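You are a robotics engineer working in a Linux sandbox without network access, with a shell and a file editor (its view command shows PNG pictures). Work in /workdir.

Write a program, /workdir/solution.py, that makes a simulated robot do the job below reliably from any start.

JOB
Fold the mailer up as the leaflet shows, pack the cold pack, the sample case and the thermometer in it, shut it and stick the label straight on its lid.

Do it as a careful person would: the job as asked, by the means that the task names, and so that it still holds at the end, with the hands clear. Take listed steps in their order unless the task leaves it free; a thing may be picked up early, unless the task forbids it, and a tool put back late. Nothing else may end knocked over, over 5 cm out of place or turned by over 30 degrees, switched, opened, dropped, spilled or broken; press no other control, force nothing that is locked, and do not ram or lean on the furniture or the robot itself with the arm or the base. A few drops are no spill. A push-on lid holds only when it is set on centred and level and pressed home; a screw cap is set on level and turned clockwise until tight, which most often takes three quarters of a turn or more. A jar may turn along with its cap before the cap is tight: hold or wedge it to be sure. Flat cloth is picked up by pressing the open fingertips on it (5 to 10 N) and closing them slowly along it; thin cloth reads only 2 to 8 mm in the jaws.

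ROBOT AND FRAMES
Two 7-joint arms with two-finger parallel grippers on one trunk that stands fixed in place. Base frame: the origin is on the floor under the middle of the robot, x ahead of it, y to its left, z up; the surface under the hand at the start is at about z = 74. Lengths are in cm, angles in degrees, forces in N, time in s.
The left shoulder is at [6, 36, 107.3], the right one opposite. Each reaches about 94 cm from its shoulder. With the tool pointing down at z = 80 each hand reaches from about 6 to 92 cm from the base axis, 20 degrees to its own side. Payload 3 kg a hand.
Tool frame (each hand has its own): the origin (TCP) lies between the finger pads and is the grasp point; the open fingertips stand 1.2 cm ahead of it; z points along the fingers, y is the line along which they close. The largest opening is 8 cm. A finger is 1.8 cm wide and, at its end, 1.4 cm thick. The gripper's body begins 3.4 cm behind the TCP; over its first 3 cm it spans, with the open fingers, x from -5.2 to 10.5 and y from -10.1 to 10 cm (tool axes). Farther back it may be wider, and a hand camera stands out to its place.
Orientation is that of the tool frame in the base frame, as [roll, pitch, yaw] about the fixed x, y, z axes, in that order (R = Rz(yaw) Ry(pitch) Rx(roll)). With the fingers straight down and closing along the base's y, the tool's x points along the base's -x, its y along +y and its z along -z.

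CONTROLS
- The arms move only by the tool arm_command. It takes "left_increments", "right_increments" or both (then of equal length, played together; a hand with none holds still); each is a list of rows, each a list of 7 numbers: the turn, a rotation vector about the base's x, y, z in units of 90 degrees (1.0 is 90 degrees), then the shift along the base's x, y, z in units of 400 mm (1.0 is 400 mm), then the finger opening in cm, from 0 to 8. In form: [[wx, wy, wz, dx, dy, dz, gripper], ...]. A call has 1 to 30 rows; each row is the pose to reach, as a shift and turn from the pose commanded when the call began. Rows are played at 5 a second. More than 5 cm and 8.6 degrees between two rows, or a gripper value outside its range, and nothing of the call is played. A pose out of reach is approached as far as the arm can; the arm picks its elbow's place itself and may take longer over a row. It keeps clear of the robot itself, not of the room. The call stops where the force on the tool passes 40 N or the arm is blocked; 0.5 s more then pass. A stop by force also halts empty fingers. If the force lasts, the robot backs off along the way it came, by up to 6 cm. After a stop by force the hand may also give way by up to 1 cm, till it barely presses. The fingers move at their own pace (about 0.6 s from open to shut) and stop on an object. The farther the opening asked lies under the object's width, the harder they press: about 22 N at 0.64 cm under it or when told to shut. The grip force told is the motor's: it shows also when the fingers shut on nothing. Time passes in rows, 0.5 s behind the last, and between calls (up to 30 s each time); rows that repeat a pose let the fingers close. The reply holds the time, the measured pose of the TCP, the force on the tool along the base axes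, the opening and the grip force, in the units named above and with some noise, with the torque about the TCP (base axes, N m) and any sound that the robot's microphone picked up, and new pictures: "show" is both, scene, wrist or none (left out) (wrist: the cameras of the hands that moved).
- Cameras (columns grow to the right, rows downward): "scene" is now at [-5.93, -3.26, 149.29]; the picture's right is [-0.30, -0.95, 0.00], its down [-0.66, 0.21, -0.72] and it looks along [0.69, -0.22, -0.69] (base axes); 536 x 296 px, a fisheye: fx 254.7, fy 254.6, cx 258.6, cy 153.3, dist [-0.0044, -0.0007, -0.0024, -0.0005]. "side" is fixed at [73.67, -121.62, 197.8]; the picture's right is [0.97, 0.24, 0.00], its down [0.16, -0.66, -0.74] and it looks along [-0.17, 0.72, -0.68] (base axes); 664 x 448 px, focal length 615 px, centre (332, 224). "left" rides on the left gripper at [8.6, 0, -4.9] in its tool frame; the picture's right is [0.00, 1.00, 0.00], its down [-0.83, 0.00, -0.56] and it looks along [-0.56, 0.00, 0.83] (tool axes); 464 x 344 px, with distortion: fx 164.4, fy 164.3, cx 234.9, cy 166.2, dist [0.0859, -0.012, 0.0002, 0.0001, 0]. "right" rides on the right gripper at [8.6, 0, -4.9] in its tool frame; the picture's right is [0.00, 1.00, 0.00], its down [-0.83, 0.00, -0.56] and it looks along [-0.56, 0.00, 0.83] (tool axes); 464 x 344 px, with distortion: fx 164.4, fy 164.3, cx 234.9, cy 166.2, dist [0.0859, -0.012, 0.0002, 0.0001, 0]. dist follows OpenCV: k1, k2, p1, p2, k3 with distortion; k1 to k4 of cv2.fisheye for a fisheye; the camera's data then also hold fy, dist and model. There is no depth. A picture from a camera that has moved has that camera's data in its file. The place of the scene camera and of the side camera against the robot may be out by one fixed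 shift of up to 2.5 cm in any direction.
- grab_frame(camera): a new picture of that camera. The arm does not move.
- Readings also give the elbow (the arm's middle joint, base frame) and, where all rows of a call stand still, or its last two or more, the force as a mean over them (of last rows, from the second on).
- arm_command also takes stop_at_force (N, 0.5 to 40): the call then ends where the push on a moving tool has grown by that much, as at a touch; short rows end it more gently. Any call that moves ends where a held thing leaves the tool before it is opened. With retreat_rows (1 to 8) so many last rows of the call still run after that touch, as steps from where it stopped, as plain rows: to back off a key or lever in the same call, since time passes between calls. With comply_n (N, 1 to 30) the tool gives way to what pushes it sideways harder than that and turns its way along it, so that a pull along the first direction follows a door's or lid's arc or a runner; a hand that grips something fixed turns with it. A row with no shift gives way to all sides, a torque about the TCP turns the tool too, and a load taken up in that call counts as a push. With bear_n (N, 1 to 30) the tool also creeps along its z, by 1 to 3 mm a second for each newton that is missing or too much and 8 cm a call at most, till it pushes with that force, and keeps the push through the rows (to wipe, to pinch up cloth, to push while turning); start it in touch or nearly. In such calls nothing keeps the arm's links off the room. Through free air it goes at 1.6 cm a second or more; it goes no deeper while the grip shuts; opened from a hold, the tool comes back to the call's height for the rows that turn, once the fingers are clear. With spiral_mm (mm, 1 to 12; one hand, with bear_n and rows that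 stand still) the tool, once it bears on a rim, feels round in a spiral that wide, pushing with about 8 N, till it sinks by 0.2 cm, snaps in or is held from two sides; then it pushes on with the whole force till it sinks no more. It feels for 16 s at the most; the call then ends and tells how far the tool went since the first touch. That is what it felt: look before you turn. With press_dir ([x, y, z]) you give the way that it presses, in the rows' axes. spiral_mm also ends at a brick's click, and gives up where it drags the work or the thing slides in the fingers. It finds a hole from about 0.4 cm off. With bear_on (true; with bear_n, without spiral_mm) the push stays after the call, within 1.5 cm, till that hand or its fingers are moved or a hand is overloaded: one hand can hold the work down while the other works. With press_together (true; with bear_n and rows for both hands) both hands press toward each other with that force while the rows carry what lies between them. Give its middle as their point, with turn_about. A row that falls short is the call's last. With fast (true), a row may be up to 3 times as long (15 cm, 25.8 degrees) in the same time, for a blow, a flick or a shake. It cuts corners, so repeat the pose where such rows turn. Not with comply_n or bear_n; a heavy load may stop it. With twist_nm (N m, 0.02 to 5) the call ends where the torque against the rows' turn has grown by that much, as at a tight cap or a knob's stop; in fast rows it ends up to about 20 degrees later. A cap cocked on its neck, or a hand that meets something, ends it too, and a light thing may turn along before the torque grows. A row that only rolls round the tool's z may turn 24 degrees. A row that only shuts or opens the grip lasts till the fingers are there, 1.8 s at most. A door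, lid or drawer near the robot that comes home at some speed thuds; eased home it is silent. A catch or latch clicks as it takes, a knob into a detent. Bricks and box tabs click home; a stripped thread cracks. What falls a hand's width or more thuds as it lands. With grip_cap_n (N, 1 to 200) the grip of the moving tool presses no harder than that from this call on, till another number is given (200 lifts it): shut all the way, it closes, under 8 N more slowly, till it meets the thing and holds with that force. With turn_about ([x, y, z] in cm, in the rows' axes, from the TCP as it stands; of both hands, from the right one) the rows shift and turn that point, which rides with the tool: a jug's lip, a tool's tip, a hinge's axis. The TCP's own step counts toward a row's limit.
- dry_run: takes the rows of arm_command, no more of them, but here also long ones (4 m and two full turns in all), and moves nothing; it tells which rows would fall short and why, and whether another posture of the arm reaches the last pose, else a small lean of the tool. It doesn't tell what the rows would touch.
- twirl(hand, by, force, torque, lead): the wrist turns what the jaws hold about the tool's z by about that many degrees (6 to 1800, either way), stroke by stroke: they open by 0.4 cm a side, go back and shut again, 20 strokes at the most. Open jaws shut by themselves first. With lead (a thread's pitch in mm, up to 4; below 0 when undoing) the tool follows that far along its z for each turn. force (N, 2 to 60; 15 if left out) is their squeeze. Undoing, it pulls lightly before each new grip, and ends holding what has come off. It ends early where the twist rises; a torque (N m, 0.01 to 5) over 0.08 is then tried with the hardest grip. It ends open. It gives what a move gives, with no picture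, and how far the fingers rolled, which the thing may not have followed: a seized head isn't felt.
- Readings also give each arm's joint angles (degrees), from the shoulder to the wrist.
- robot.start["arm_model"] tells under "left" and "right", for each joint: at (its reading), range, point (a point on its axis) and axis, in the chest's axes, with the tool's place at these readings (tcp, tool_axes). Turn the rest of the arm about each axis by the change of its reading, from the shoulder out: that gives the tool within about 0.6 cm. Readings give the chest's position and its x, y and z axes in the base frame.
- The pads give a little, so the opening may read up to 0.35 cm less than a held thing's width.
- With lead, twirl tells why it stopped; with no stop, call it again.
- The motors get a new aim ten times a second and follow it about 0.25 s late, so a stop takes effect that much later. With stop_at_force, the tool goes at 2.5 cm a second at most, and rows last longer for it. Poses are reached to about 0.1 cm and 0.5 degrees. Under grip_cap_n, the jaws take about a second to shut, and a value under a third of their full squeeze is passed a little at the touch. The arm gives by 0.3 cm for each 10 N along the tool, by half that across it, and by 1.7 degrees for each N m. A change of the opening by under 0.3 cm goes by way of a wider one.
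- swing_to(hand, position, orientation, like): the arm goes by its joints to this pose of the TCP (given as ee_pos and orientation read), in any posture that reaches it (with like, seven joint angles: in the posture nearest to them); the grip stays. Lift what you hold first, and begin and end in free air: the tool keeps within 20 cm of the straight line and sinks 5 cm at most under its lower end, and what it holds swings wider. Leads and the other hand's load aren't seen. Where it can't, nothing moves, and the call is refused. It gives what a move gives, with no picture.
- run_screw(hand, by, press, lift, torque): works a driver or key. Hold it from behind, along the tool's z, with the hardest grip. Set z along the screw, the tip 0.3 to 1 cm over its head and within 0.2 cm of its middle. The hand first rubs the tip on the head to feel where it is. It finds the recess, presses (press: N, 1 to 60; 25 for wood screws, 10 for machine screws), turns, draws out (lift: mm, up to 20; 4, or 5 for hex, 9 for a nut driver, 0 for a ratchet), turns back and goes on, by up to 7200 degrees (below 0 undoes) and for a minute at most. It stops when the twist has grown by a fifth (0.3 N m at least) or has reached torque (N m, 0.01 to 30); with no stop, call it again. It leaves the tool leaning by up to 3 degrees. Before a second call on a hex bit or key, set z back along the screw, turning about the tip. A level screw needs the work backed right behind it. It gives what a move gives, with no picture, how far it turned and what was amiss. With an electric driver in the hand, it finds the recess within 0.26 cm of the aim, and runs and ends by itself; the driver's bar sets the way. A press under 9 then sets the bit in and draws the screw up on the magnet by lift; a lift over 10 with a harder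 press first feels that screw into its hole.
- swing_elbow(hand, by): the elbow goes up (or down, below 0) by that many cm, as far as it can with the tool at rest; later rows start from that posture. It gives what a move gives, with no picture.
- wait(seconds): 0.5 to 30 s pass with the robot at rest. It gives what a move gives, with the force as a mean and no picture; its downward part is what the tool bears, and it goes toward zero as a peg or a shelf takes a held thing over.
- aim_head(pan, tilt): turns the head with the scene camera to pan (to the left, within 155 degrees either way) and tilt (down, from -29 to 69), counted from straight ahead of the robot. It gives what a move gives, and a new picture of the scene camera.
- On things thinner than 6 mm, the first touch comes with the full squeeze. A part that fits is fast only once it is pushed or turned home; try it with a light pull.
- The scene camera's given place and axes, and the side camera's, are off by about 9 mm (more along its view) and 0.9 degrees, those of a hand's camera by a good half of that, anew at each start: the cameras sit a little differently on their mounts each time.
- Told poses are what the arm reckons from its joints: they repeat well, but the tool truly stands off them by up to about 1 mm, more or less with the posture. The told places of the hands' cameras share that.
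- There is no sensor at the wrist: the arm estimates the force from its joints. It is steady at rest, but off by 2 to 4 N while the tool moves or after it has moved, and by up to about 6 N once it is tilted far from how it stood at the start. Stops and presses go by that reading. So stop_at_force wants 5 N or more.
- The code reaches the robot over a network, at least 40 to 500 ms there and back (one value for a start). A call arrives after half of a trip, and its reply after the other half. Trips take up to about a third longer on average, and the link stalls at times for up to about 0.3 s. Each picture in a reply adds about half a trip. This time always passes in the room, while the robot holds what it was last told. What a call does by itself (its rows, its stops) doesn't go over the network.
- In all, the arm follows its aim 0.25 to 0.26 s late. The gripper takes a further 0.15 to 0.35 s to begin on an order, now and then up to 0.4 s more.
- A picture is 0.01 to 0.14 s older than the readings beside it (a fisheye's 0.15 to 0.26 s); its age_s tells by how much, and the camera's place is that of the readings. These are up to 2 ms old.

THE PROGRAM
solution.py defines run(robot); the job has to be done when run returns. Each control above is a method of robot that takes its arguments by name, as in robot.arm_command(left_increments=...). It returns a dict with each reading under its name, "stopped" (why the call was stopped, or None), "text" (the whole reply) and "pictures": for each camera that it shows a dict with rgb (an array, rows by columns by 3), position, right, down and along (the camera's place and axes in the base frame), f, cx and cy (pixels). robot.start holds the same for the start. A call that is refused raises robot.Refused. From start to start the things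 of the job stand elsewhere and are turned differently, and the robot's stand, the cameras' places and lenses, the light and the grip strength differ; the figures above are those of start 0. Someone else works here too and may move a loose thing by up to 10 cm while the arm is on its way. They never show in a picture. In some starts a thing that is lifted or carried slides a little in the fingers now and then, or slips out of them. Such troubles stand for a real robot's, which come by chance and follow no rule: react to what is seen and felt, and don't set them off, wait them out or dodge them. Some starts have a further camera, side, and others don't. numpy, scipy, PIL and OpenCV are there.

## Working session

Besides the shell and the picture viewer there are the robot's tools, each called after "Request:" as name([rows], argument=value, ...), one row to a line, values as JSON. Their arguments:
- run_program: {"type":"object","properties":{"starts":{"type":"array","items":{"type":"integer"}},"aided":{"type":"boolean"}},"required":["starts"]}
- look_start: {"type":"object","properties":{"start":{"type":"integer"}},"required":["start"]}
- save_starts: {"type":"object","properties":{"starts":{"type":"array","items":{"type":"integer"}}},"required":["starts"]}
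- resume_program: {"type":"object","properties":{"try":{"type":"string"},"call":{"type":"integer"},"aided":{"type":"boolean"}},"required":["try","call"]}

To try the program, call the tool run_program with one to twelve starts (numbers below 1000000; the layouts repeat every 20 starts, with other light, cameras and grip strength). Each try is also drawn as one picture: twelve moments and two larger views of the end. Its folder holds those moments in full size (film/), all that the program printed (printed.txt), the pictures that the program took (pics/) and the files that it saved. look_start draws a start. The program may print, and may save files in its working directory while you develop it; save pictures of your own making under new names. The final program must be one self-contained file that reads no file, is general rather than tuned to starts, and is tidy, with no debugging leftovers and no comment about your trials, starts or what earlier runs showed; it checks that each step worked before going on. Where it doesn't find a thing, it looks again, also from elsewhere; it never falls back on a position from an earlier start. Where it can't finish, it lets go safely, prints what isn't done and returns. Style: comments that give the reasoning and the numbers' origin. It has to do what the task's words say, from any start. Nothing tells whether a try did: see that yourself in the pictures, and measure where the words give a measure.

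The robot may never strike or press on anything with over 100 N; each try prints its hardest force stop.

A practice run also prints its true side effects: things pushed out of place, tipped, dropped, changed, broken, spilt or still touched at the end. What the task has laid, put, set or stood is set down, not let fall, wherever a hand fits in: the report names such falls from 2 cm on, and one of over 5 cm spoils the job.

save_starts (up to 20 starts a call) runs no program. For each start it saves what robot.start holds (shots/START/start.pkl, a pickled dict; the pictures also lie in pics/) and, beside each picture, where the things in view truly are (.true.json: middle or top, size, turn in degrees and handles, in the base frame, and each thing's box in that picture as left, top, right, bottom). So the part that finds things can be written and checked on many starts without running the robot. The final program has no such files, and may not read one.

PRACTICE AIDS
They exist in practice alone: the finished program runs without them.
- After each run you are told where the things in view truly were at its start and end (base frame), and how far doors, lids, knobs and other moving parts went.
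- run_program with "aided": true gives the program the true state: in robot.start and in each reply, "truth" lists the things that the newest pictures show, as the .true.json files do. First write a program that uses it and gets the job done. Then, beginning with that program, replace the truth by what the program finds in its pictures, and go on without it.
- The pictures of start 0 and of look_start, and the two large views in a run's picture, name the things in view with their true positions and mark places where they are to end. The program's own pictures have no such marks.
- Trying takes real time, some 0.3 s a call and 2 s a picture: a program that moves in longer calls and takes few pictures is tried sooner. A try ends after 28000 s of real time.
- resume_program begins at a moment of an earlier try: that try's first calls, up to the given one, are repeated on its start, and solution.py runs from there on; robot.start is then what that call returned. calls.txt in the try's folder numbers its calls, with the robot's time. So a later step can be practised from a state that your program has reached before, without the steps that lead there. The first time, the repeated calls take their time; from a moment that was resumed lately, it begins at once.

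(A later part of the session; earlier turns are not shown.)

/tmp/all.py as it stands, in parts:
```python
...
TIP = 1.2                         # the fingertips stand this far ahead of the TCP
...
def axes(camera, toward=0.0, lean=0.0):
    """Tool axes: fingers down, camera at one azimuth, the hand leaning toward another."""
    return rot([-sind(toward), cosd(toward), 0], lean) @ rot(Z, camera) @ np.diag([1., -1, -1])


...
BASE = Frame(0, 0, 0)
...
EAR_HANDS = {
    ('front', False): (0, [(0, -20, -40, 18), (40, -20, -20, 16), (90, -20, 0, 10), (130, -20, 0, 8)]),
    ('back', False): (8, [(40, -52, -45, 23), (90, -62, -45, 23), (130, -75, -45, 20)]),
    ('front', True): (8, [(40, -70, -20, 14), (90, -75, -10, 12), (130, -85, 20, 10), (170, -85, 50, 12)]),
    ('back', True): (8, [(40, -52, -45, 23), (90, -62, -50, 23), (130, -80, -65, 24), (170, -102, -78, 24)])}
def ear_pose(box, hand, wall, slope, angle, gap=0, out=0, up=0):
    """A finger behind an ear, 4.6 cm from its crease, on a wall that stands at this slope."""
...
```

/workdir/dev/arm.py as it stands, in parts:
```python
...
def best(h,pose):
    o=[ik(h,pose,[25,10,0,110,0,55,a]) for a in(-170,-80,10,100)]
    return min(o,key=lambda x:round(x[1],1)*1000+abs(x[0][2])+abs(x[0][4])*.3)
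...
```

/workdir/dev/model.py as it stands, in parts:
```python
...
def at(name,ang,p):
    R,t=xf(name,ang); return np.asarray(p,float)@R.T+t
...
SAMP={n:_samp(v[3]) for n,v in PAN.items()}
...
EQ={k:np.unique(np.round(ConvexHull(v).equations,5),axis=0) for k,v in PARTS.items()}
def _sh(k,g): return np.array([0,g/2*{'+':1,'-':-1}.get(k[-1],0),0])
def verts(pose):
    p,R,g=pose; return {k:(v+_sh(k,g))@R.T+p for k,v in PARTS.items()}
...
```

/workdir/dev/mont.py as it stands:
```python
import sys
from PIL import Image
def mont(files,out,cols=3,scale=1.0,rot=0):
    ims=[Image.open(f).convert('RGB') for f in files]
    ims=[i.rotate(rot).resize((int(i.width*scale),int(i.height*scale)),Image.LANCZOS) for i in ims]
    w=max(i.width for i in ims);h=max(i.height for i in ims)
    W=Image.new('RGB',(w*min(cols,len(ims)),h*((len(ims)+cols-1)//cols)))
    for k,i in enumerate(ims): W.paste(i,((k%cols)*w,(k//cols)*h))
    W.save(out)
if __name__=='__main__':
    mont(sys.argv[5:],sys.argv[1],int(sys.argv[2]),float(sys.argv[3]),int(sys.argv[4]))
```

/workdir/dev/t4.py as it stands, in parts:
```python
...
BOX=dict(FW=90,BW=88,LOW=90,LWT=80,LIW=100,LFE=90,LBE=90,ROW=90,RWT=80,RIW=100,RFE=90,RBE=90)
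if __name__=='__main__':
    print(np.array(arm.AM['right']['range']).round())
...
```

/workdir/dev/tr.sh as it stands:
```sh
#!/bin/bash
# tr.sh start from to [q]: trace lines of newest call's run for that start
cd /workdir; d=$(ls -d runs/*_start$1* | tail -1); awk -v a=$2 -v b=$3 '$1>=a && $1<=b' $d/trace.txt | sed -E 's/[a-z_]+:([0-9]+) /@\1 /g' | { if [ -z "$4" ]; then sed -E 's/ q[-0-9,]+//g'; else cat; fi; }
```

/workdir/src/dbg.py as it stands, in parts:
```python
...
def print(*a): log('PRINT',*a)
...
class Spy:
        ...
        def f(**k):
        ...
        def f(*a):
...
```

View /workdir/pics/m.png

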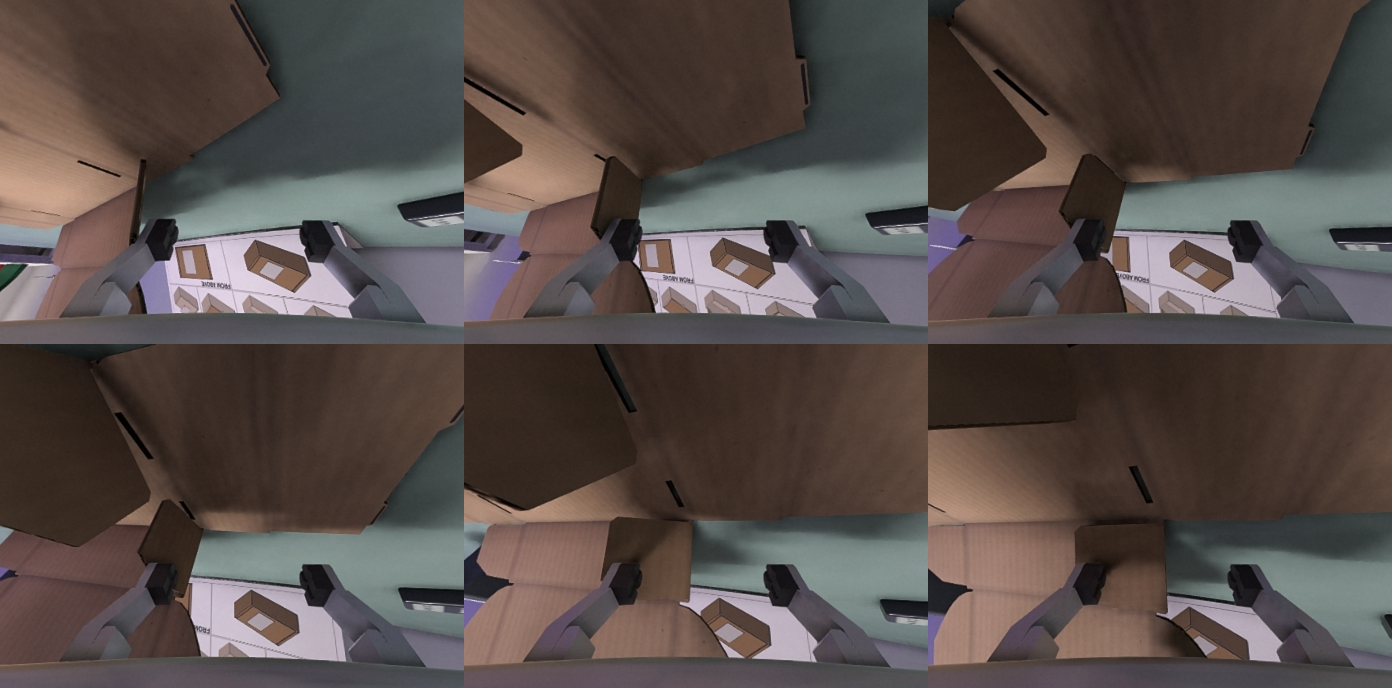

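```bash
cd /workdir/dev; cat > t16.py <<'E'
from off import *
import model as M
def clr(pose,ang,names):
    p=pose.tip-[0,0,74]-TIP*pose.R[:,2]; R=pose.R; g=pose.grip; out={}
    for n in names:
        Q=(M.at(n,ang,M.SAMP[n][::2])-p)@R
        for k,E in M.EQ.items():
            out[k,n]=((Q-M._sh(k,g))@E[:,:3].T+E[:,3]).max(1).min()-.15
    for k,v in M.verts((p,R,g)).items(): out[k,'table']=v[:,2].min()-.3
    return out
def report(wall,slope,angles,dsl=(0,)):
    ear='RBE' if wall=='back' else 'RFE'
    for a in angles:
        pose=ear_pose(BASE,'right',wall,slope,a); best={}
        for d in dsl:
            ang={'BW':(slope+d-(slope<80)*np.interp(a,[110,170],[0,9])) if wall=='back' else 88 if slope>80 else 58,'FW':slope if wall=='front' or slope>80 else 70,'RFE':88,'RBE':68*(slope>80)}; ang[ear]=a
            for k,c in clr(pose,ang,['FW','BW','L','RLW','RBE','RFE']).items(): best[k]=min(c,best.get(k,9))
        print(a,*[f'{k[0]}/{k[1]}:{c:.1f}' for k,c in sorted(best.items(),key=lambda x:x[1])[:5]])
if __name__=='__main__':
    for w,s,A,d in(('back',55,range(0,171,20),(0,7)),('back',88,range(50,171,20),(0,3)),('front',70,range(0,171,34),(0,)),('front',88,range(50,171,30),(0,))):
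        print(w,s); report(w,s,A,d)
E
python t16.py
```

```text
back 55
0 u+/RBE:-0.2 f+/RBE:0.0 body/RLW:1.0 box/RLW:1.0 f-/table:1.7
20 u+/RBE:-0.3 f+/RBE:-0.0 box/RLW:1.2 body/RBE:2.2 body/RLW:2.4
40 u+/RBE:-0.1 f+/RBE:-0.0 box/RLW:1.3 f+/BW:2.1 body/RBE:2.4
60 f+/RBE:0.1 u+/RBE:0.2 box/RLW:1.7 f+/BW:2.5 body/RBE:2.7
80 f+/RBE:0.1 u+/RBE:0.4 box/RLW:1.9 f+/BW:2.6 body/RBE:3.0
100 f+/RBE:0.1 u+/RBE:0.7 box/RLW:2.0 f+/BW:2.3 body/RBE:3.3
120 f+/RBE:-0.2 u+/RBE:1.0 box/RLW:1.7 f+/BW:1.9 u+/BW:3.0
140 f+/RBE:-0.2 u+/RBE:1.0 box/RLW:1.2 f+/BW:1.5 f+/L:2.3
160 f+/RBE:-0.3 f+/BW:0.6 box/RLW:0.6 u+/RBE:0.7 cam/RFE:1.4
back 88
50 f+/RBE:-0.0 u+/RBE:0.1 box/RLW:0.6 wrist/RLW:1.7 body/RFE:2.1
70 box/RLW:-0.1 f+/RBE:0.0 u+/RBE:0.3 body/RFE:1.2 wrist/RLW:1.8
90 box/RLW:-0.1 f+/RBE:-0.0 u+/RBE:0.4 f+/RFE:1.0 u+/RFE:1.2
110 f+/RBE:0.0 box/RLW:0.1 u+/RBE:0.5 f+/RFE:0.9 u+/RFE:0.9
130 f+/RBE:0.1 box/RLW:0.2 u+/RBE:0.5 body/RFE:1.4 box/L:1.4
150 f+/RBE:0.0 box/RLW:0.3 u+/RBE:0.5 box/L:1.1 cam/FW:1.1
170 box/RLW:-0.1 f+/RBE:0.0 cam/FW:0.2 u+/RBE:0.4 f+/BW:0.5
front 70
0 u-/RFE:-0.0 f-/RFE:0.0 f+/RFE:0.9 u+/RFE:1.1 f+/table:2.1
34 f-/RFE:-0.0 u-/RFE:0.1 f+/RFE:0.6 u+/RFE:0.6 body/RFE:2.6
68 f-/RFE:0.0 f+/RFE:0.0 u+/RFE:0.2 u-/RFE:0.2 f+/FW:2.5
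102 f+/RFE:-0.0 u+/RFE:0.4 f-/RFE:0.5 u-/RFE:0.8 f+/FW:2.6
136 f+/RFE:0.2 u+/RFE:0.7 f-/RFE:0.8 u-/RFE:1.1 f+/FW:1.8
170 f+/RFE:-0.0 f+/FW:0.5 u+/RFE:0.6 u+/FW:0.9 f-/RFE:1.0
front 88
50 f+/RFE:0.0 u+/RFE:0.3 f-/table:1.5 body/RFE:2.6 body/FW:2.7
80 f+/RFE:0.0 u+/RFE:0.5 f-/table:1.5 f+/RBE:1.7 u+/RBE:2.1
110 f+/RFE:0.1 u+/RFE:0.2 f-/table:1.6 f+/RBE:2.1 u+/RBE:2.1
140 f+/RFE:-0.0 u+/RFE:0.3 f-/table:1.8 body/RBE:2.0 body/RFE:2.2
170 f+/RFE:0.0 u+/RFE:0.4 f+/FW:0.7 u+/FW:1.1 body/FW:1.7
```

```bash
cd /workdir/dev; cat > v.py <<'E'
from t16 import *
for d in (10,14,18):
    print(d); report('back',55,range(0,141,20),(d,))
E
python v.py; python mont.py /workdir/pics/m.png 3 1 0 ../runs/067_start25/peek*_right.png
```

```text
10
0 u+/RBE:-0.0 f+/RBE:0.5 body/RLW:0.7 u+/RLW:1.5 f-/table:1.7
20 u+/RBE:0.1 f+/RBE:0.4 box/RLW:1.4 body/RBE:2.1 body/RLW:2.2
40 u+/RBE:0.3 f+/RBE:0.6 box/RLW:0.8 f+/BW:2.0 body/RBE:2.4
60 f+/RBE:0.5 u+/RBE:0.7 box/RLW:1.3 f+/BW:2.3 body/RBE:2.8
80 f+/RBE:0.1 u+/RBE:0.7 box/RLW:1.5 f+/BW:2.5 body/RBE:3.1
100 f+/RBE:-0.1 u+/RBE:0.9 box/RLW:1.5 f+/BW:2.2 box/L:3.1
120 f+/RBE:-0.1 u+/RBE:1.0 box/RLW:1.3 f+/BW:1.8 box/L:2.6
140 f+/RBE:-0.4 u+/RBE:0.8 box/RLW:0.9 f+/BW:1.3 box/L:2.0
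14
0 u+/RBE:0.1 body/RLW:0.3 f+/RBE:0.7 u+/RLW:1.2 body/RBE:1.5
20 u+/RBE:0.3 f+/RBE:0.6 box/RLW:1.8 body/RLW:1.8 body/RBE:2.0
40 u+/RBE:0.5 box/RLW:0.7 f+/RBE:0.9 f+/BW:2.2 body/RBE:2.4
60 f+/RBE:0.7 box/RLW:0.8 u+/RBE:0.9 f+/BW:2.2 body/RBE:2.8
80 f+/RBE:0.1 u+/RBE:0.8 box/RLW:1.0 f+/BW:2.3 box/L:2.9
100 f+/RBE:0.0 u+/RBE:0.9 box/RLW:1.0 f+/BW:2.0 box/L:2.6
120 f+/RBE:-0.3 box/RLW:0.7 u+/RBE:0.9 f+/BW:1.5 box/L:2.0
140 f+/RBE:-0.4 box/RLW:0.4 u+/RBE:0.7 f+/BW:1.1 box/L:1.4
18
0 body/RLW:-0.1 u+/RBE:0.2 f+/RBE:0.9 u+/RLW:0.9 body/RBE:1.2
20 u+/RBE:0.4 f+/RBE:0.9 body/RLW:1.4 body/RBE:1.9 u+/RLW:2.1
40 u+/RBE:0.8 box/RLW:1.1 f+/RBE:1.1 f+/BW:2.3 body/RLW:2.4
60 box/RLW:0.3 f+/RBE:0.8 u+/RBE:1.1 f+/BW:2.0 body/RLW:2.7
80 f+/RBE:0.2 box/RLW:0.4 u+/RBE:0.9 f+/BW:2.0 body/RLW:2.7
100 f+/RBE:0.0 box/RLW:0.3 u+/RBE:0.9 f+/BW:1.7 box/L:2.2
120 f+/RBE:-0.4 box/RLW:0.1 u+/RBE:0.9 f+/BW:1.3 box/L:1.5
140 f+/RBE:-0.7 box/RLW:-0.2 u+/RBE:0.6 box/L:0.8 f+/BW:0.9
```

View /workdir/runs/067_start25/peek204_scene.png

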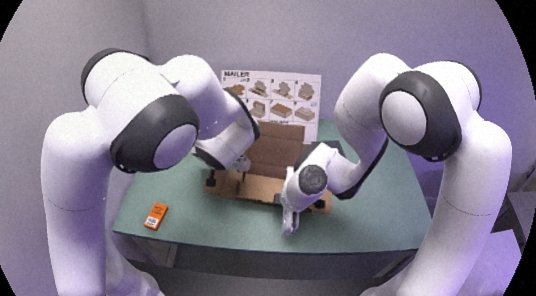

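```bash
cd /workdir/dev; cat > t17.py <<'E'
from t16 import *
import off,sys
wall,slope=sys.argv[1],int(sys.argv[2]); up=slope>80
ear='RBE' if wall=='back' else 'RFE'
SING={'back':axes(0,-66,24)[:,2],'front':axes(0,-52,15)[:,2]}[wall]
grip,tab=EAR_HANDS[wall,up]
knots=[50,90,130,170] if up else [0,40,90,130,170]
x0=np.array([[np.interp(k,[r[0] for r in tab],[r[i] for r in tab]) for i in(1,2,3)] for k in knots])
A=range(knots[0],171,15 if up else 17)
def states(a):
    if wall=='front': return [{'BW':88 if up else 58,'FW':slope,'RFE':a,'RBE':68*up}]
    if up: return [{'BW':b,'FW':88,'RFE':88,'RBE':a} for b in(86,92)]
    lo=slope-np.interp(a,[110,170],[0,9]); hi=slope+np.interp(a,[0,30,100,140,170],[4,16,16,8,0])
    return [{'BW':b,'FW':70,'RFE':88,'RBE':a} for b in(lo,(lo+hi)/2,hi)]
PTS={a:[{n:M.at(n,s,M.SAMP[n][::3]) for n in('FW','BW','L','RLW','RBE','RFE')} for s in states(a)] for a in A}
OTH={a:np.concatenate([p for s in PTS[a] for n,p in s.items() if n in('L','RLW')]+[p for n,p in PTS[a][0].items() if n not in('L','RLW',ear)]) for a in A}
def dist(P,pose,k):
    p=pose.tip-[0,0,74]-TIP*pose.R[:,2]; E=M.EQ[k]
    return (((P-p)@pose.R-M._sh(k,pose.grip))@E[:,:3].T+E[:,3]).max(1).min()-.15
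def cost(x):
    EAR_HANDS[wall,up]=(grip,[(k,*r) for k,r in zip(knots,x)]); c=0
    for a in A:
        pose=ear_pose(BASE,'right',wall,slope,a); p=pose.tip-[0,0,74]-TIP*pose.R[:,2]
        for k in('body','box','cam','wrist'): c+=max(0,2-dist(OTH[a],pose,k))**2+max(0,1-dist(PTS[a][0][ear],pose,k))**2
        for k in('u+','u-'): c+=3*max(0,.1-dist(PTS[a][0][ear],pose,k))**2+max(0,.8-dist(OTH[a],pose,k))**2
        for k,v in M.verts((p,pose.R,pose.grip)).items(): c+=2*max(0,1.3-v[:,2].min())**2
        c+=.02*max(0,15-np.degrees(np.arccos(SING@pose.R[:,2])))**2
    return c+1e-4*((x-x0)**2).sum()+1e-4*(np.diff(x,axis=0)**2).sum()+.01*(np.maximum(0,-103-x[:,0])**2).sum()
rng=np.random.default_rng(0); x=x0.copy(); c=cost(x); print(c); t=time.time()
while time.time()-t<100:
    y=x+rng.normal(size=x.shape)*[6,8,3]*(rng.random(x.shape)<.3)+rng.normal(size=3)*[4,6,2]*(rng.random(3)<.2); d=cost(y)
    if d<c: x,c=y,d
x=np.round(x); print(wall,slope,cost(x),[(k,*map(int,r)) for k,r in zip(knots,x)]); report(wall,slope,A,(0,3) if up or wall=='front' else (0,7,14))
E
(python t17.py back 56 > /tmp/1; python t17.py front 70 >/tmp/3) & (python t17.py back 88 > /tmp/2; python t17.py front 88 > /tmp/4); wait; cat /tmp/[1-4]
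```

```text
34.91363622174057
back 56 3.121822765547377 [(0, -47, -32, 31), (40, -66, -31, 27), (90, -104, -19, 23), (130, -104, -50, 11), (170, -105, -62, 9)]
0 u+/RBE:-0.2 f+/RBE:-0.0 f-/table:0.8 body/RLW:1.1 box/RLW:1.6
17 u+/RBE:-0.2 f+/RBE:-0.0 f-/table:0.9 body/RLW:1.7 box/RLW:1.9
34 u+/RBE:-0.0 f+/RBE:0.0 f-/table:1.1 box/RLW:2.1 body/RLW:2.3
51 f+/RBE:0.0 u+/RBE:0.2 f-/table:1.1 f+/BW:2.0 box/RLW:2.5
68 f+/RBE:0.1 u+/RBE:0.4 f-/table:1.1 f+/BW:1.8 f+/L:2.4
85 f+/RBE:-0.0 u+/RBE:0.6 f-/table:1.3 f+/BW:1.9 f+/L:2.4
102 f+/RBE:-0.1 u+/RBE:0.7 box/RLW:1.9 f+/BW:1.9 f-/table:2.0
119 f+/RBE:-0.3 u+/RBE:0.7 box/RLW:1.6 f+/BW:1.6 f+/L:2.3
136 f+/RBE:-0.4 u+/RBE:0.6 f+/BW:1.3 box/RLW:1.5 f+/L:2.0
153 f+/RBE:-0.5 u+/RBE:0.4 f+/BW:0.7 box/RLW:1.1 f+/L:1.5
170 f+/RBE:-0.6 f+/BW:-0.1 u+/RBE:0.2 box/RLW:0.5 u+/BW:0.7
66.97312533250913
back 88 12.226547517742166 [(50, -62, -31, 23), (90, -81, -48, 33), (130, -85, -128, 35), (170, -92, -114, 50)]
50 f+/RBE:0.1 u+/RBE:0.3 f-/table:1.2 body/RLW:2.1 wrist/RLW:2.4
65 f+/RBE:0.0 u+/RBE:0.5 f-/table:0.8 box/RLW:1.8 body/RFE:1.8
80 f+/RBE:-0.0 f-/table:0.4 u+/RBE:0.6 f+/RFE:1.2 box/RLW:1.4
95 f+/RBE:-0.0 u+/RFE:0.6 f+/RFE:0.6 u+/RBE:0.6 body/RFE:0.9
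110 f+/RBE:-0.1 u+/RFE:0.5 u+/RBE:0.5 f+/RFE:0.5 body/RFE:0.5
125 f+/RBE:-0.1 u+/RBE:0.2 f+/RFE:1.1 body/RFE:1.4 u+/RFE:1.4
140 f+/RBE:-0.0 u+/RBE:0.4 box/L:1.7 body/RFE:1.8 cam/FW:1.8
155 f+/RBE:-0.0 u+/RBE:0.6 cam/FW:1.0 stalk/FW:1.1 f+/BW:1.3
170 stalk/FW:-0.1 f+/RBE:-0.1 cam/FW:0.2 f+/BW:0.5 cam/RFE:0.8
7.342624126555024
front 70 0.10820135232156738 [(0, -21, -27, 28), (40, -19, -17, 25), (90, -20, -4, 20), (130, -18, 1, 18), (170, -20, 2, 18)]
0 f-/RFE:0.0 u-/RFE:0.1 f+/RFE:0.9 u+/RFE:1.0 f+/table:2.0
17 f-/RFE:0.1 u-/RFE:0.1 f+/RFE:0.7 u+/RFE:0.8 f+/table:2.6
34 f-/RFE:0.0 u-/RFE:0.2 f+/RFE:0.5 u+/RFE:0.7 f+/FW:2.5
51 f-/RFE:-0.0 f+/RFE:0.4 u-/RFE:0.4 u+/RFE:0.6 f+/FW:2.1
68 f-/RFE:-0.0 f+/RFE:0.0 u+/RFE:0.4 u-/RFE:0.4 f+/FW:2.4
85 f+/RFE:0.0 f-/RFE:0.3 u+/RFE:0.5 u-/RFE:0.8 f+/FW:2.6
102 f+/RFE:0.1 f-/RFE:0.5 u+/RFE:0.6 u-/RFE:1.0 f+/FW:2.5
119 f+/RFE:0.0 f-/RFE:0.6 u+/RFE:0.8 u-/RFE:1.1 f+/FW:2.1
136 f+/RFE:0.1 f-/RFE:0.8 u+/RFE:0.9 u-/RFE:1.1 f+/FW:1.7
153 f+/RFE:0.0 u+/RFE:0.8 f-/RFE:0.9 f+/FW:1.0 u-/RFE:1.3
170 f+/RFE:-0.0 f+/FW:0.5 u+/RFE:0.5 f-/RFE:0.8 u+/FW:0.9
2.9531485593573685
front 88 0.21997818859478593 [(50, -73, 8, 14), (90, -77, 10, 14), (130, -82, 24, 8), (170, -84, 39, 0)]
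50 f+/RFE:0.0 u+/RFE:0.3 f-/table:1.0 body/RFE:2.6 u-/table:2.8
65 f+/RFE:-0.0 u+/RFE:0.4 f-/table:1.1 f+/FW:2.5 body/RFE:2.7
80 f+/RFE:-0.0 u+/RFE:0.5 f-/table:1.1 f+/RBE:1.8 u+/RBE:2.1
95 f+/RFE:0.0 u+/RFE:0.5 f-/table:1.2 f+/RBE:1.4 u+/RBE:1.7
110 f+/RFE:0.1 u+/RFE:0.2 f-/table:1.6 body/RBE:2.0 box/RLW:2.1
125 f+/RFE:0.1 u+/RFE:0.2 f-/table:2.0 body/RBE:2.1 box/RLW:2.2
140 f+/RFE:-0.0 u+/RFE:0.2 body/RFE:2.1 body/RBE:2.3 body/FW:2.3
155 f+/RFE:-0.0 u+/RFE:0.2 f+/FW:1.7 u+/FW:1.8 body/FW:1.9
170 f+/RFE:0.1 u+/RFE:0.1 u+/FW:0.7 f+/FW:0.8 body/FW:1.9
```

```bash
cd /workdir/runs; ls 066_start24/fail* 043_*/ 043_*/pics | head -70; cd ../dev; python mont.py /workdir/pics/m.png 2 1.3 0 ../runs/066_start24/fail47*; cd ..; dev/tr.sh 24 457 472 q
```

```text
066_start24/fail315_side.png
066_start24/fail316_scene.png
066_start24/fail317_left.png
066_start24/fail318_right.png
066_start24/fail471_side.png
066_start24/fail472_scene.png
066_start24/fail473_left.png
066_start24/fail474_right.png
066_start24/fail489_side.png
066_start24/fail490_scene.png
066_start24/fail491_left.png
066_start24/fail492_right.png

043_start14/:
calls.txt
film
film.png
log.txt
pics
printed.txt
solution.py
v01_start_scene.png
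v02_start_side.png
v03_hover_left.png
v04_hover_side.png
v05_lay_left.png
v06_lay_left.png
v07_lay_left.png
v08_lay_left.png
v09_lay_left.png
v10_open_left.png
v11_back_left.png
v12_back_left.png
v13_back_left.png
v14_press_left.png
v15_press_left.png
v16_press_left.png
v17_press_left.png
v18_end_left.png
v19_end_right.png

043_start14/pics:
531_side.json
531_side.png
532_scene.json
532_scene.png
533_side.json
533_side.png
537_left.json
537_left.png
538_side.json
538_side.png
540_left.json
540_left.png
542_left.json
542_left.png
544_left.json
544_left.png
546_left.json
546_left.png
548_left.json
548_left.png
550_left.json
550_left.png
552_left.json
552_left.png
554_left.json
554_left.png
557_left.json
557_left.png
458 @1459 @949 l:44.54,19.92,99.10 f0,3,-1 o8.01 q-0,156,18,34,-59 r:56.88,-24.91,94.35 f-1,-3,-1 o8.01 q-16,108,10,80,-175
460 @1460 @755 l:44.55,19.92,99.10 f-1,2,-0 o8.01 q-0,156,18,34,-59 r:60.77,-37.94,96.94 f-1,-0,-2 o8.01 q-1,98,-0,88,-2
461 @1460 @755 l:44.54,19.92,99.10 f-1,2,0 o8.01 q-0,156,18,34,-59 r:60.75,-37.92,96.94 f-1,-0,-1 o8.01 q-1,98,-0,88,-2
463 @1473 l:44.55,19.93,99.09 f-1,2,0 o8.01 q-0,156,18,34,-59 r:49.92,-38.44,94.11 f1,-1,2 o8.01 q0,158,-111,46,26
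464 @1474 l:44.54,19.93,99.10 f-1,2,-1 o8.01 q-0,156,18,34,-59 r:53.52,-37.79,82.83 f1,0,2 o5.0 q2,146,-119,54,42
465 @1475 l:44.53,19.92,99.11 f0,2,-1 o8.01 q-0,156,18,34,-59 r:53.23,-37.83,83.04 f-6,0,1 o2.59 q2,147,-119,53,41
466 @1476 l:44.59,19.94,99.12 f-0,2,-0 o8.01 q-0,156,18,34,-59 r:53.46,-37.82,83.76 f-2,-2,11 o0.03 q2,147,-118,53,41
467 @1477 l:44.59,19.93,99.11 f-0,2,-1 o8.01 q-0,156,18,34,-59 r:54.43,-37.61,89.88 f-2,1,0 o0.03 q1,148,-113,48,31
468 @1479 l:44.61,19.94,99.11 f0,2,-1 o8.01 q-0,156,18,35,-59 r:54.42,-37.63,92.56 f0,1,1 o0.03 q1,149,-110,47,26
469 @969 @949 l:44.58,19.93,99.12 f-0,2,0 o8.01 q-0,156,18,34,-59 r:54.42,-37.62,92.56 f1,3,1 o0.03 q1,149,-110,47,26
471 @1480 @972 l:44.55,19.95,99.13 f-1,1,0 o8.01 q-0,156,18,35,-59 r:46.69,-5.11,90.43 f0,1,2 o0.03 q23,122,-66,83,26
```

View /workdir/pics/m.png

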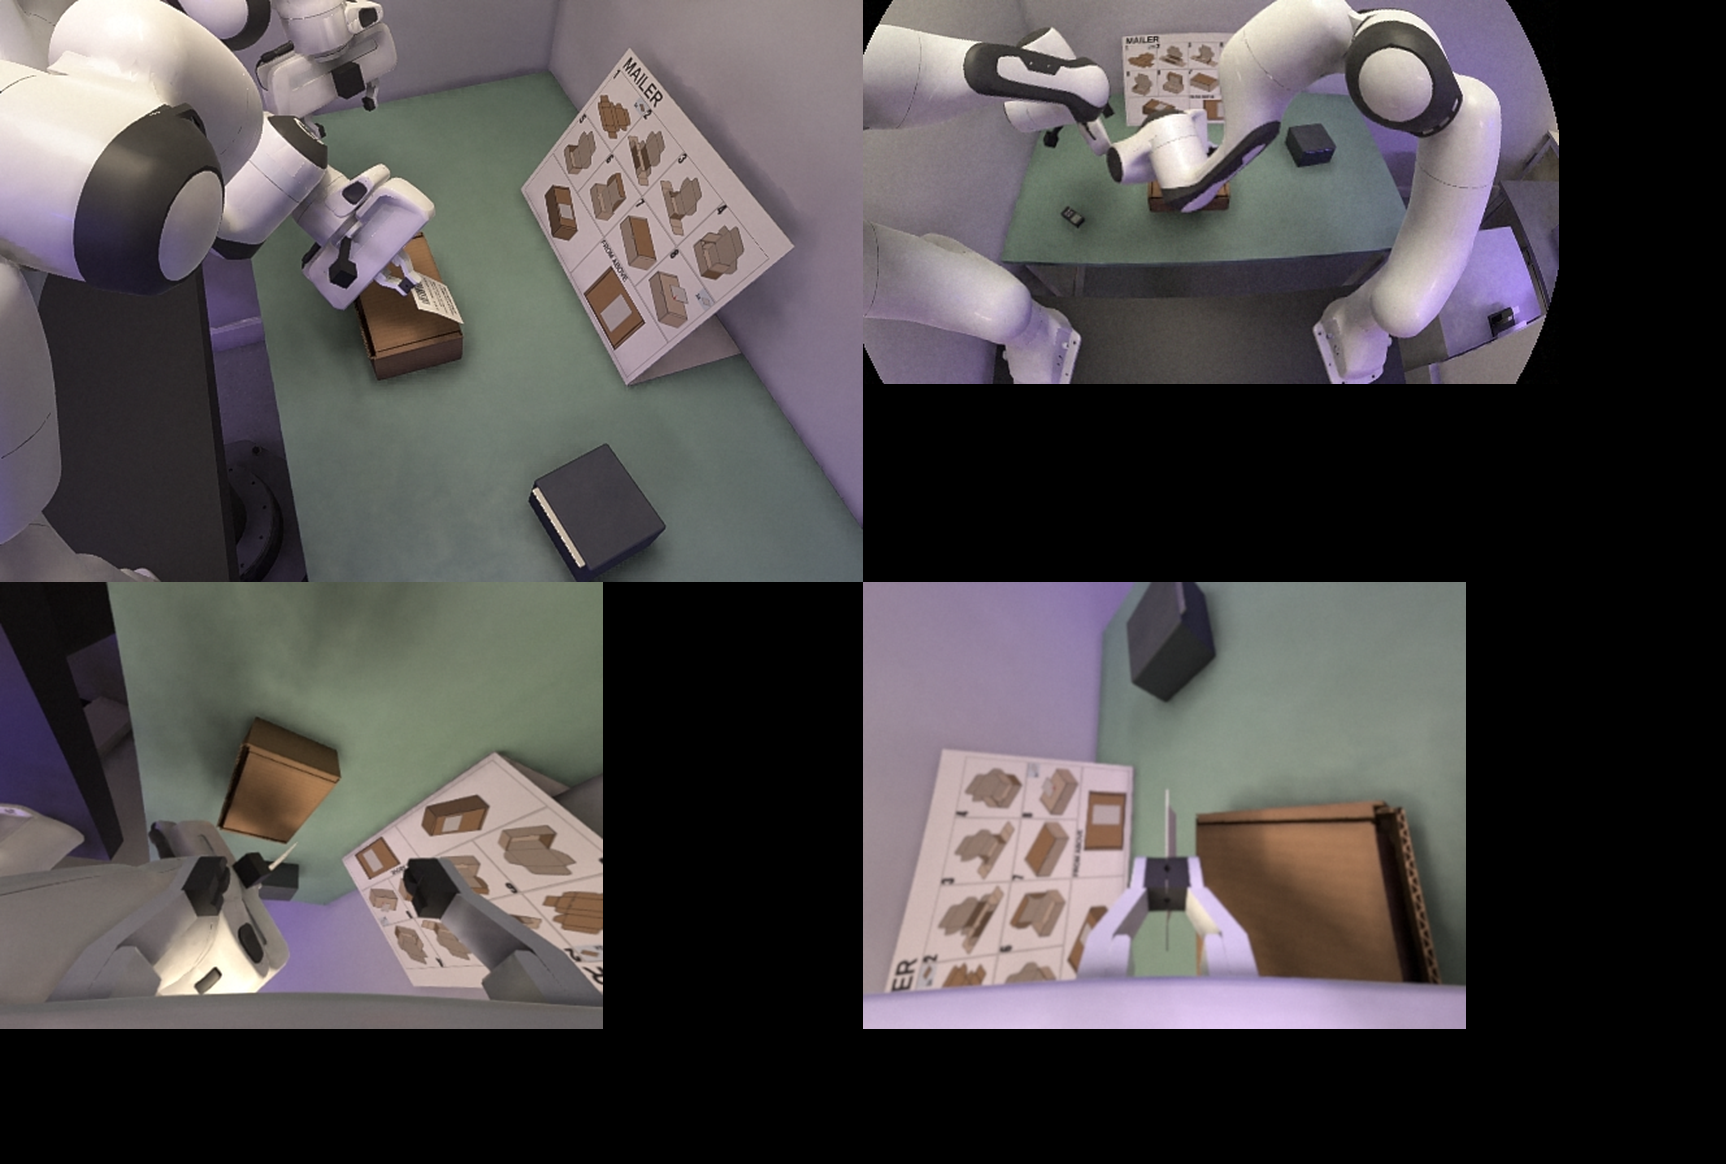

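```bash
cd /workdir; dev/tr.sh 29 42 178 | sed -E 's/ o[0-9.]+//g' | awk '{printf "%s%s", $0, (NR%2?" || ":"\n")}'
```

```text
43 @1092 l:46.18,16.25,99.11 f0,1,1 r:37.34,-6.49,75.76 f0,1,1 || 44 @1093 l:46.20,16.26,99.11 f1,0,0 r:37.40,-6.44,75.24 f-1,0,1
45 @1098 l:46.19,16.26,99.11 f1,-0,1 r:37.29,-6.44,75.52 f-1,0,-0 || 46 @1100 l:53.81,9.96,91.01 f-0,1,1 r:37.31,-6.44,75.53 f0,-1,1
47 @1101 l:53.14,0.39,76.42 f-0,2,1 r:37.30,-6.44,75.53 f-0,0,-1 || 48 @1101 l:53.11,0.41,76.07 f0,0,3 r:37.30,-6.46,75.53 f-0,0,0
49 @1101 l:53.12,0.42,75.95 f-1,2,9 r:37.30,-6.45,75.53 f-1,0,-0 || 50 @1101 l:53.15,0.40,75.85 f-2,2,18 r:37.29,-6.46,75.54 f-1,0,0
51 @1101 l:53.15,0.39,75.84 f-0,3,20 r:37.29,-6.45,75.54 f-0,1,1 || 52 @1105 l:53.15,0.39,75.84 f-1,4,20 r:37.32,-6.40,75.32 f1,1,1
53 @1105 l:53.15,0.39,75.84 f-0,3,20 r:37.37,-6.47,75.22 f-0,2,2 || 54 @1105 l:53.15,0.39,75.84 f-1,4,20 r:37.38,-6.35,75.27 f1,1,1
55 @1105 l:53.15,0.39,75.84 f-0,3,20 r:38.01,-6.38,75.23 f-2,-2,3 || 56 @1105 l:53.16,0.39,75.84 f-0,3,20 r:38.04,-6.38,75.24 f-3,1,-1
57 @1105 l:53.19,0.39,75.84 f0,3,18 r:38.14,-6.37,75.23 f-7,-2,2 || 58 @1105 l:53.24,0.39,75.85 f0,3,18 r:38.18,-6.39,75.23 f-8,-1,1
59 @1105 l:53.38,0.39,75.84 f2,2,17 r:39.95,-6.28,79.20 f-1,0,-1 || 60 @1105 l:53.38,0.39,75.84 f2,1,17 r:37.15,-6.43,76.31 f1,-1,1
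61 @1105 l:53.38,0.39,75.84 f2,1,17 r:37.33,-6.43,75.29 f-1,0,2 || 62 @1105 l:53.38,0.39,75.84 f2,1,17 r:37.32,-6.43,75.30 f-0,1,2
63 @1105 l:53.38,0.39,75.84 f2,1,17 r:37.31,-6.43,75.24 f-1,1,3 || 64 @1105 l:53.37,0.39,75.84 f2,2,17 r:37.99,-6.34,75.26 f-0,0,-0
65 @1105 l:53.37,0.39,75.84 f2,2,17 r:38.21,-6.39,75.31 f-1,-1,-0 || 66 @1105 l:53.37,0.39,75.84 f2,2,17 r:38.28,-6.30,75.31 f-1,-1,-0
67 @1105 l:53.37,0.39,75.84 f2,2,17 r:38.37,-6.33,75.27 f-5,1,-0 || 68 @1105 l:53.38,0.39,75.84 f2,2,18 r:38.40,-6.33,75.27 f-8,0,1
69 @1105 l:53.42,0.38,75.84 f3,2,18 r:40.09,-6.34,79.20 f-0,-0,0 || 70 @1105 l:53.41,0.38,75.84 f3,2,17 r:37.10,-6.48,76.24 f0,0,1
71 @1105 l:53.41,0.38,75.84 f2,2,17 r:37.38,-6.45,75.29 f-0,0,0 || 72 @1105 l:53.41,0.38,75.84 f3,2,17 r:37.26,-6.41,75.25 f1,-0,1
73 @1105 l:53.41,0.38,75.84 f3,2,17 r:37.39,-6.45,75.27 f1,-0,0 || 74 @1105 l:53.40,0.38,75.84 f3,2,17 r:38.02,-6.36,75.28 f-1,0,0
75 @1105 l:53.40,0.38,75.84 f3,2,18 r:38.18,-6.39,75.31 f-0,1,-0 || 76 @1105 l:53.40,0.38,75.84 f3,2,17 r:38.32,-6.36,75.25 f-2,-0,3
77 @1105 l:53.40,0.38,75.84 f3,2,17 r:38.38,-6.30,75.23 f-3,2,-0 || 78 @1105 l:53.40,0.38,75.84 f3,2,17 r:38.41,-6.31,75.23 f-6,1,0
79 @1105 l:53.40,0.38,75.84 f3,2,17 r:38.43,-6.30,75.23 f-8,-2,2 || 80 @1105 l:53.42,0.38,75.85 f4,1,16 r:38.52,-6.33,75.23 f-10,-1,2
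81 @1105 l:53.37,0.34,76.16 f-1,-0,7 r:38.61,-6.37,75.80 f-1,-0,-0 || 82 @1105 l:53.54,0.44,75.86 f4,2,25 r:40.46,-6.33,79.18 f-0,-0,1
83 @1105 l:53.54,0.44,75.86 f4,2,23 r:37.20,-6.51,76.21 f1,1,-0 || 84 @1107 l:53.54,0.44,75.86 f3,3,25 r:37.37,-6.41,75.66 f0,-0,1
85 @1107 l:53.53,0.44,75.86 f4,3,24 r:37.32,-6.49,75.68 f-0,1,1 || 86 @1107 l:53.53,0.44,75.86 f3,3,24 r:38.00,-6.38,75.64 f-1,0,0
87 @1107 l:53.53,0.44,75.86 f3,3,24 r:38.19,-6.42,75.69 f0,1,-0 || 88 @1107 l:53.53,0.44,75.86 f3,3,24 r:38.40,-6.37,75.72 f-0,0,-0
89 @1107 l:53.52,0.44,75.86 f4,3,23 r:38.50,-6.39,75.63 f0,-0,-0 || 90 @1107 l:53.53,0.44,75.86 f4,3,24 r:38.63,-6.33,75.66 f-0,0,0
91 @1107 l:53.52,0.44,75.86 f4,3,24 r:38.79,-6.37,75.70 f0,1,-1 || 92 @1107 l:53.52,0.44,75.86 f4,2,24 r:38.93,-6.30,75.70 f-0,0,-1
93 @1107 l:53.52,0.44,75.86 f4,2,24 r:39.12,-6.34,75.69 f-0,0,-0 || 94 @1107 l:53.52,0.43,75.86 f4,2,23 r:39.30,-6.28,75.71 f-0,2,0
95 @1107 l:53.52,0.43,75.86 f4,2,23 r:39.39,-6.31,75.64 f0,0,-0 || 96 @1107 l:53.52,0.43,75.86 f4,2,23 r:39.56,-6.23,75.66 f-0,-1,-1
97 @1107 l:53.52,0.43,75.86 f4,2,23 r:39.69,-6.29,75.70 f-1,-0,-1 || 98 @1107 l:53.52,0.43,75.86 f4,2,23 r:39.80,-6.32,75.72 f-1,1,-0
99 @1107 l:53.52,0.43,75.86 f4,2,23 r:40.00,-6.25,75.64 f-0,0,0 || 100 @1107 l:53.51,0.43,75.86 f4,2,23 r:40.11,-6.29,75.67 f0,0,1
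101 @1107 l:53.51,0.43,75.86 f4,2,21 r:45.18,-5.97,80.41 f0,-0,1 || 102 @1107 l:53.51,0.43,75.86 f4,2,22 r:45.98,-5.90,80.53 f-0,-0,-0
103 @1107 l:53.50,0.43,75.86 f4,2,21 r:37.20,-6.56,76.67 f1,1,0 || 104 @1108 l:53.50,0.43,75.86 f5,3,22 r:37.13,-6.56,85.10 f0,0,0
105 @1109 l:53.01,0.41,88.69 f-0,0,1 r:37.15,-6.54,85.17 f-1,0,0 || 106 @1110 l:50.26,8.38,102.72 f1,1,-0 r:37.18,-6.56,85.16 f1,0,0
107 @1110 l:47.02,31.01,103.17 f1,0,-0 r:37.16,-6.54,85.17 f2,-1,0 || 108 @962 @949 l:46.21,16.27,99.12 f0,1,0 r:37.16,-6.55,85.17 f0,0,-0
114 @1504 l:45.40,17.96,105.88 f0,1,0 r:37.18,-6.55,85.16 f1,-0,0 || 115 @1505 l:45.39,17.94,105.88 f-0,1,0 r:37.16,-6.54,85.17 f0,-0,-1
116 @1506 l:49.84,25.96,103.18 f-0,1,0 r:37.16,-6.55,85.17 f-0,1,1 || 117 @1506 l:47.03,31.03,103.19 f0,0,0 r:37.16,-6.55,85.17 f-1,-0,1
118 @1504 l:47.06,31.04,103.18 f1,0,0 r:37.59,-6.59,92.13 f0,1,-1 || 119 @1505 l:47.05,31.05,103.18 f0,0,-1 r:37.60,-6.59,99.20 f1,-0,-0
120 @1506 l:47.04,31.03,103.19 f1,0,1 r:50.03,-14.49,103.21 f0,-0,-0 || 121 @1506 l:47.03,31.02,103.20 f0,1,1 r:46.92,-30.96,103.16 f0,0,1
122 @1065 l:47.04,31.04,103.20 f0,-0,1 r:40.24,-12.33,91.19 f0,2,-0 || 123 @969 @949 l:46.66,16.29,99.09 f-0,0,0 r:40.24,-12.33,91.19 f0,0,-0
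125 @1066 @972 l:46.66,16.32,99.11 f-1,-0,1 r:38.61,-6.93,81.23 f-0,-2,2 || 126 @973 @949 l:46.66,16.36,99.10 f1,-0,1 r:38.56,-6.91,81.24 f0,-1,-0
128 @1092 l:46.65,16.34,99.10 f0,1,1 r:37.95,-6.95,75.83 f1,0,1 || 129 @1093 l:46.66,16.34,99.10 f1,1,0 r:37.96,-6.95,75.24 f-0,-0,0
130 @1098 l:46.66,16.35,99.09 f0,1,-0 r:37.97,-6.95,75.54 f-1,1,-0 || 131 @1100 l:53.96,9.97,90.99 f0,1,0 r:37.97,-6.96,75.55 f0,-0,0
132 @1101 l:53.51,0.43,76.40 f0,0,1 r:37.98,-6.97,75.54 f-2,1,0 || 133 @1101 l:53.53,0.44,76.06 f0,1,2 r:37.97,-6.97,75.54 f-1,1,-0
134 @1101 l:53.54,0.45,75.93 f-3,2,8 r:37.96,-6.97,75.55 f-0,2,-1 || 135 @1101 l:53.52,0.45,75.86 f-1,2,16 r:37.95,-6.97,75.55 f-1,1,-1
136 @1101 l:53.51,0.45,75.85 f-2,1,21 r:37.94,-6.97,75.55 f-1,1,-1 || 137 @1105 l:53.52,0.45,75.85 f-2,0,21 r:37.87,-6.96,75.25 f0,1,1
138 @1105 l:53.52,0.45,75.84 f-2,1,21 r:37.99,-6.99,75.27 f0,0,-0 || 139 @1105 l:53.52,0.45,75.85 f-2,1,20 r:38.63,-6.85,75.28 f-2,-0,0
140 @1105 l:53.54,0.45,75.85 f-2,0,20 r:38.69,-6.87,75.27 f-5,0,0 || 141 @1105 l:53.54,0.45,75.85 f-2,0,20 r:38.70,-6.87,75.24 f-6,-1,1
142 @1105 l:53.57,0.47,75.85 f-0,0,20 r:38.77,-6.90,75.23 f-8,-1,2 || 143 @1105 l:53.68,0.49,75.85 f1,1,20 r:40.58,-6.72,79.16 f-0,-1,-0
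144 @1105 l:53.68,0.49,75.85 f2,0,18 r:37.85,-7.00,76.26 f1,0,-2 || 145 @1105 l:53.68,0.50,75.85 f2,1,18 r:37.96,-6.98,75.31 f0,-0,1
146 @1105 l:53.68,0.50,75.85 f2,1,19 r:37.96,-6.88,75.25 f0,-1,1 || 147 @1105 l:53.68,0.50,75.85 f1,1,19 r:38.61,-6.90,75.29 f-1,0,-1
148 @1105 l:53.68,0.50,75.85 f1,1,20 r:38.81,-6.83,75.33 f-0,0,-1 || 149 @1105 l:53.68,0.50,75.85 f2,1,19 r:38.89,-6.88,75.28 f-1,-0,0
150 @1105 l:53.68,0.50,75.85 f2,1,19 r:38.94,-6.87,75.27 f-6,-2,2 || 151 @1105 l:53.69,0.50,75.85 f2,1,20 r:40.49,-6.68,79.14 f-1,0,0
152 @1105 l:53.69,0.50,75.85 f3,1,19 r:37.73,-7.01,76.30 f1,1,0 || 153 @1105 l:53.69,0.50,75.85 f2,1,20 r:37.95,-6.92,75.30 f-0,1,1
154 @1105 l:53.68,0.50,75.85 f2,1,20 r:38.01,-6.97,75.24 f-1,1,2 || 155 @1105 l:53.68,0.50,75.85 f1,1,20 r:38.64,-6.86,75.29 f-0,-1,-0
156 @1105 l:53.68,0.50,75.85 f1,0,20 r:38.79,-6.80,75.29 f-1,0,1 || 157 @1105 l:53.68,0.50,75.85 f1,0,20 r:38.93,-6.84,75.30 f-1,1,-1
158 @1105 l:53.68,0.50,75.85 f1,0,20 r:38.97,-6.84,75.26 f-5,0,0 || 159 @1105 l:53.68,0.50,75.85 f2,0,20 r:38.95,-6.84,75.27 f-8,0,2
160 @1105 l:53.71,0.53,75.85 f2,0,20 r:39.09,-6.85,75.25 f-10,-2,4 || 161 @1105 l:53.82,0.55,75.84 f5,1,18 r:40.47,-6.80,79.06 f-9,-2,-1
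162 @1105 l:53.82,0.55,75.84 f6,1,17 r:37.68,-6.92,76.23 f1,0,0 || 163 @1107 l:53.81,0.55,75.84 f5,1,18 r:37.90,-6.98,75.73 f0,-1,1
164 @1107 l:53.81,0.55,75.84 f5,1,18 r:38.02,-6.89,75.65 f-2,-2,1 || 165 @1107 l:53.81,0.55,75.84 f5,1,18 r:37.98,-6.97,75.73 f-1,-1,0
166 @1107 l:53.80,0.55,75.84 f4,1,19 r:38.66,-6.83,75.65 f-1,1,0 || 167 @1107 l:53.80,0.55,75.84 f5,0,18 r:38.77,-6.86,75.70 f0,0,0
168 @1107 l:53.80,0.55,75.84 f5,1,18 r:38.94,-6.79,75.71 f-1,-1,1 || 169 @1107 l:53.79,0.55,75.84 f5,1,18 r:39.06,-6.82,75.72 f-1,1,0
170 @1107 l:53.79,0.55,75.84 f5,0,19 r:39.20,-6.77,75.72 f-1,1,-0 || 171 @1107 l:53.79,0.55,75.84 f5,0,19 r:39.28,-6.76,75.64 f-5,-0,1
172 @1107 l:53.79,0.55,75.84 f5,1,18 r:39.33,-6.76,75.64 f-7,-0,2 || 173 @1107 l:53.82,0.55,75.84 f5,1,18 r:44.47,-6.19,80.56 f-6,1,4
174 @1107 l:53.86,0.58,75.84 f8,-1,18 r:44.92,-6.16,80.59 f-12,-0,6 || 175 @1107 l:53.83,0.58,75.84 f6,0,18 r:37.77,-7.01,76.65 f0,-0,-1
176 @1108 l:53.81,0.58,75.84 f4,0,18 r:37.73,-6.96,85.22 f-0,1,-1 || 177 @1109 l:53.27,0.55,88.98 f0,1,1 r:37.75,-6.95,85.18 f0,2,-0
178 @1110 l:50.10,8.64,102.98 f0,1,1 r:37.77,-6.96,85.17 f-0,0,2 || 
```

```bash
cd /workdir/runs; cat > ../dev/t18.py <<'E'
import glob,re,sys
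import numpy as np
for d in sorted(glob.glob('/workdir/runs/'+sys.argv[1]+'/trace.txt')):
    rows=[]
    for l in open(d):
        if 'lift_front_wall' in l:
            m=re.findall(r'[lr]:(\S+) f(\S+) o',l); rows.append([[np.array(x.split(','),float) for x in h] for h in m])
    out=[]
    for a,b in zip(rows,rows[1:]):
        for i in (0,1):
            if a[i][0][2]<75.9 and 76.4<b[i][0][2]<81 and a[1-i][1][2]>6 and b[1-i][1][2]>6:
                out.append(f'z{a[i][0][2]-75.2:.2f} N{np.hypot(*a[i][1][:2]):.0f} H{a[1-i][1][2]:.0f} d{np.linalg.norm(a[1-i][0]-b[1-i][0]):.2f}>{np.hypot(*b[i][1][:2]):.0f}')
    if out: print(d[14:25],' | '.join(out))
E
python ../dev/t18.py '0[56]*'
```

```text
059_start22 z0.14 N10 H18 d0.12>11 | z0.56 N10 H16 d0.04>7
059_start24 z0.15 N10 H15 d0.05>9 | z0.57 N8 H15 d0.02>4
059_start29 z0.04 N8 H20 d0.10>1 | z0.09 N8 H18 d0.03>6 | z0.55 N9 H18 d0.03>6
060_start22 z0.10 N10 H16 d0.11>2 | z0.17 N9 H15 d0.07>3 | z0.12 N10 H16 d0.07>6 | z0.47 N9 H15 d0.06>6
060_start24 z0.15 N12 H18 d0.11>12 | z0.59 N5 H17 d0.02>4
060_start25 z0.14 N10 H22 d0.08>2 | z0.14 N7 H19 d0.04>6 | z0.19 N9 H18 d0.02>1 | z0.52 N6 H19 d0.02>4
060_start29 z0.07 N10 H17 d0.13>9 | z0.52 N8 H16 d0.04>5
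066_start20 z0.13 N9 H20 d0.10>7 | z0.56 N8 H19 d0.04>4
066_start24 z0.14 N9 H16 d0.05>9 | z0.49 N9 H14 d0.06>4
066_start25 z0.16 N10 H22 d0.14>3 | z0.18 N9 H19 d0.03>4 | z0.16 N11 H18 d0.00>4 | z0.56 N9 H18 d0.05>6
066_start29 z0.03 N8 H18 d0.14>1 | z0.07 N8 H18 d0.04>0 | z0.60 N1 H7 d0.36>0 | z0.47 N0 H23 d0.00>0 | z0.03 N8 H20 d0.11>1 | z0.07 N6 H19 d0.01>1 | z0.05 N10 H20 d0.11>9 | z0.44 N7 H18 d0.03>6
```

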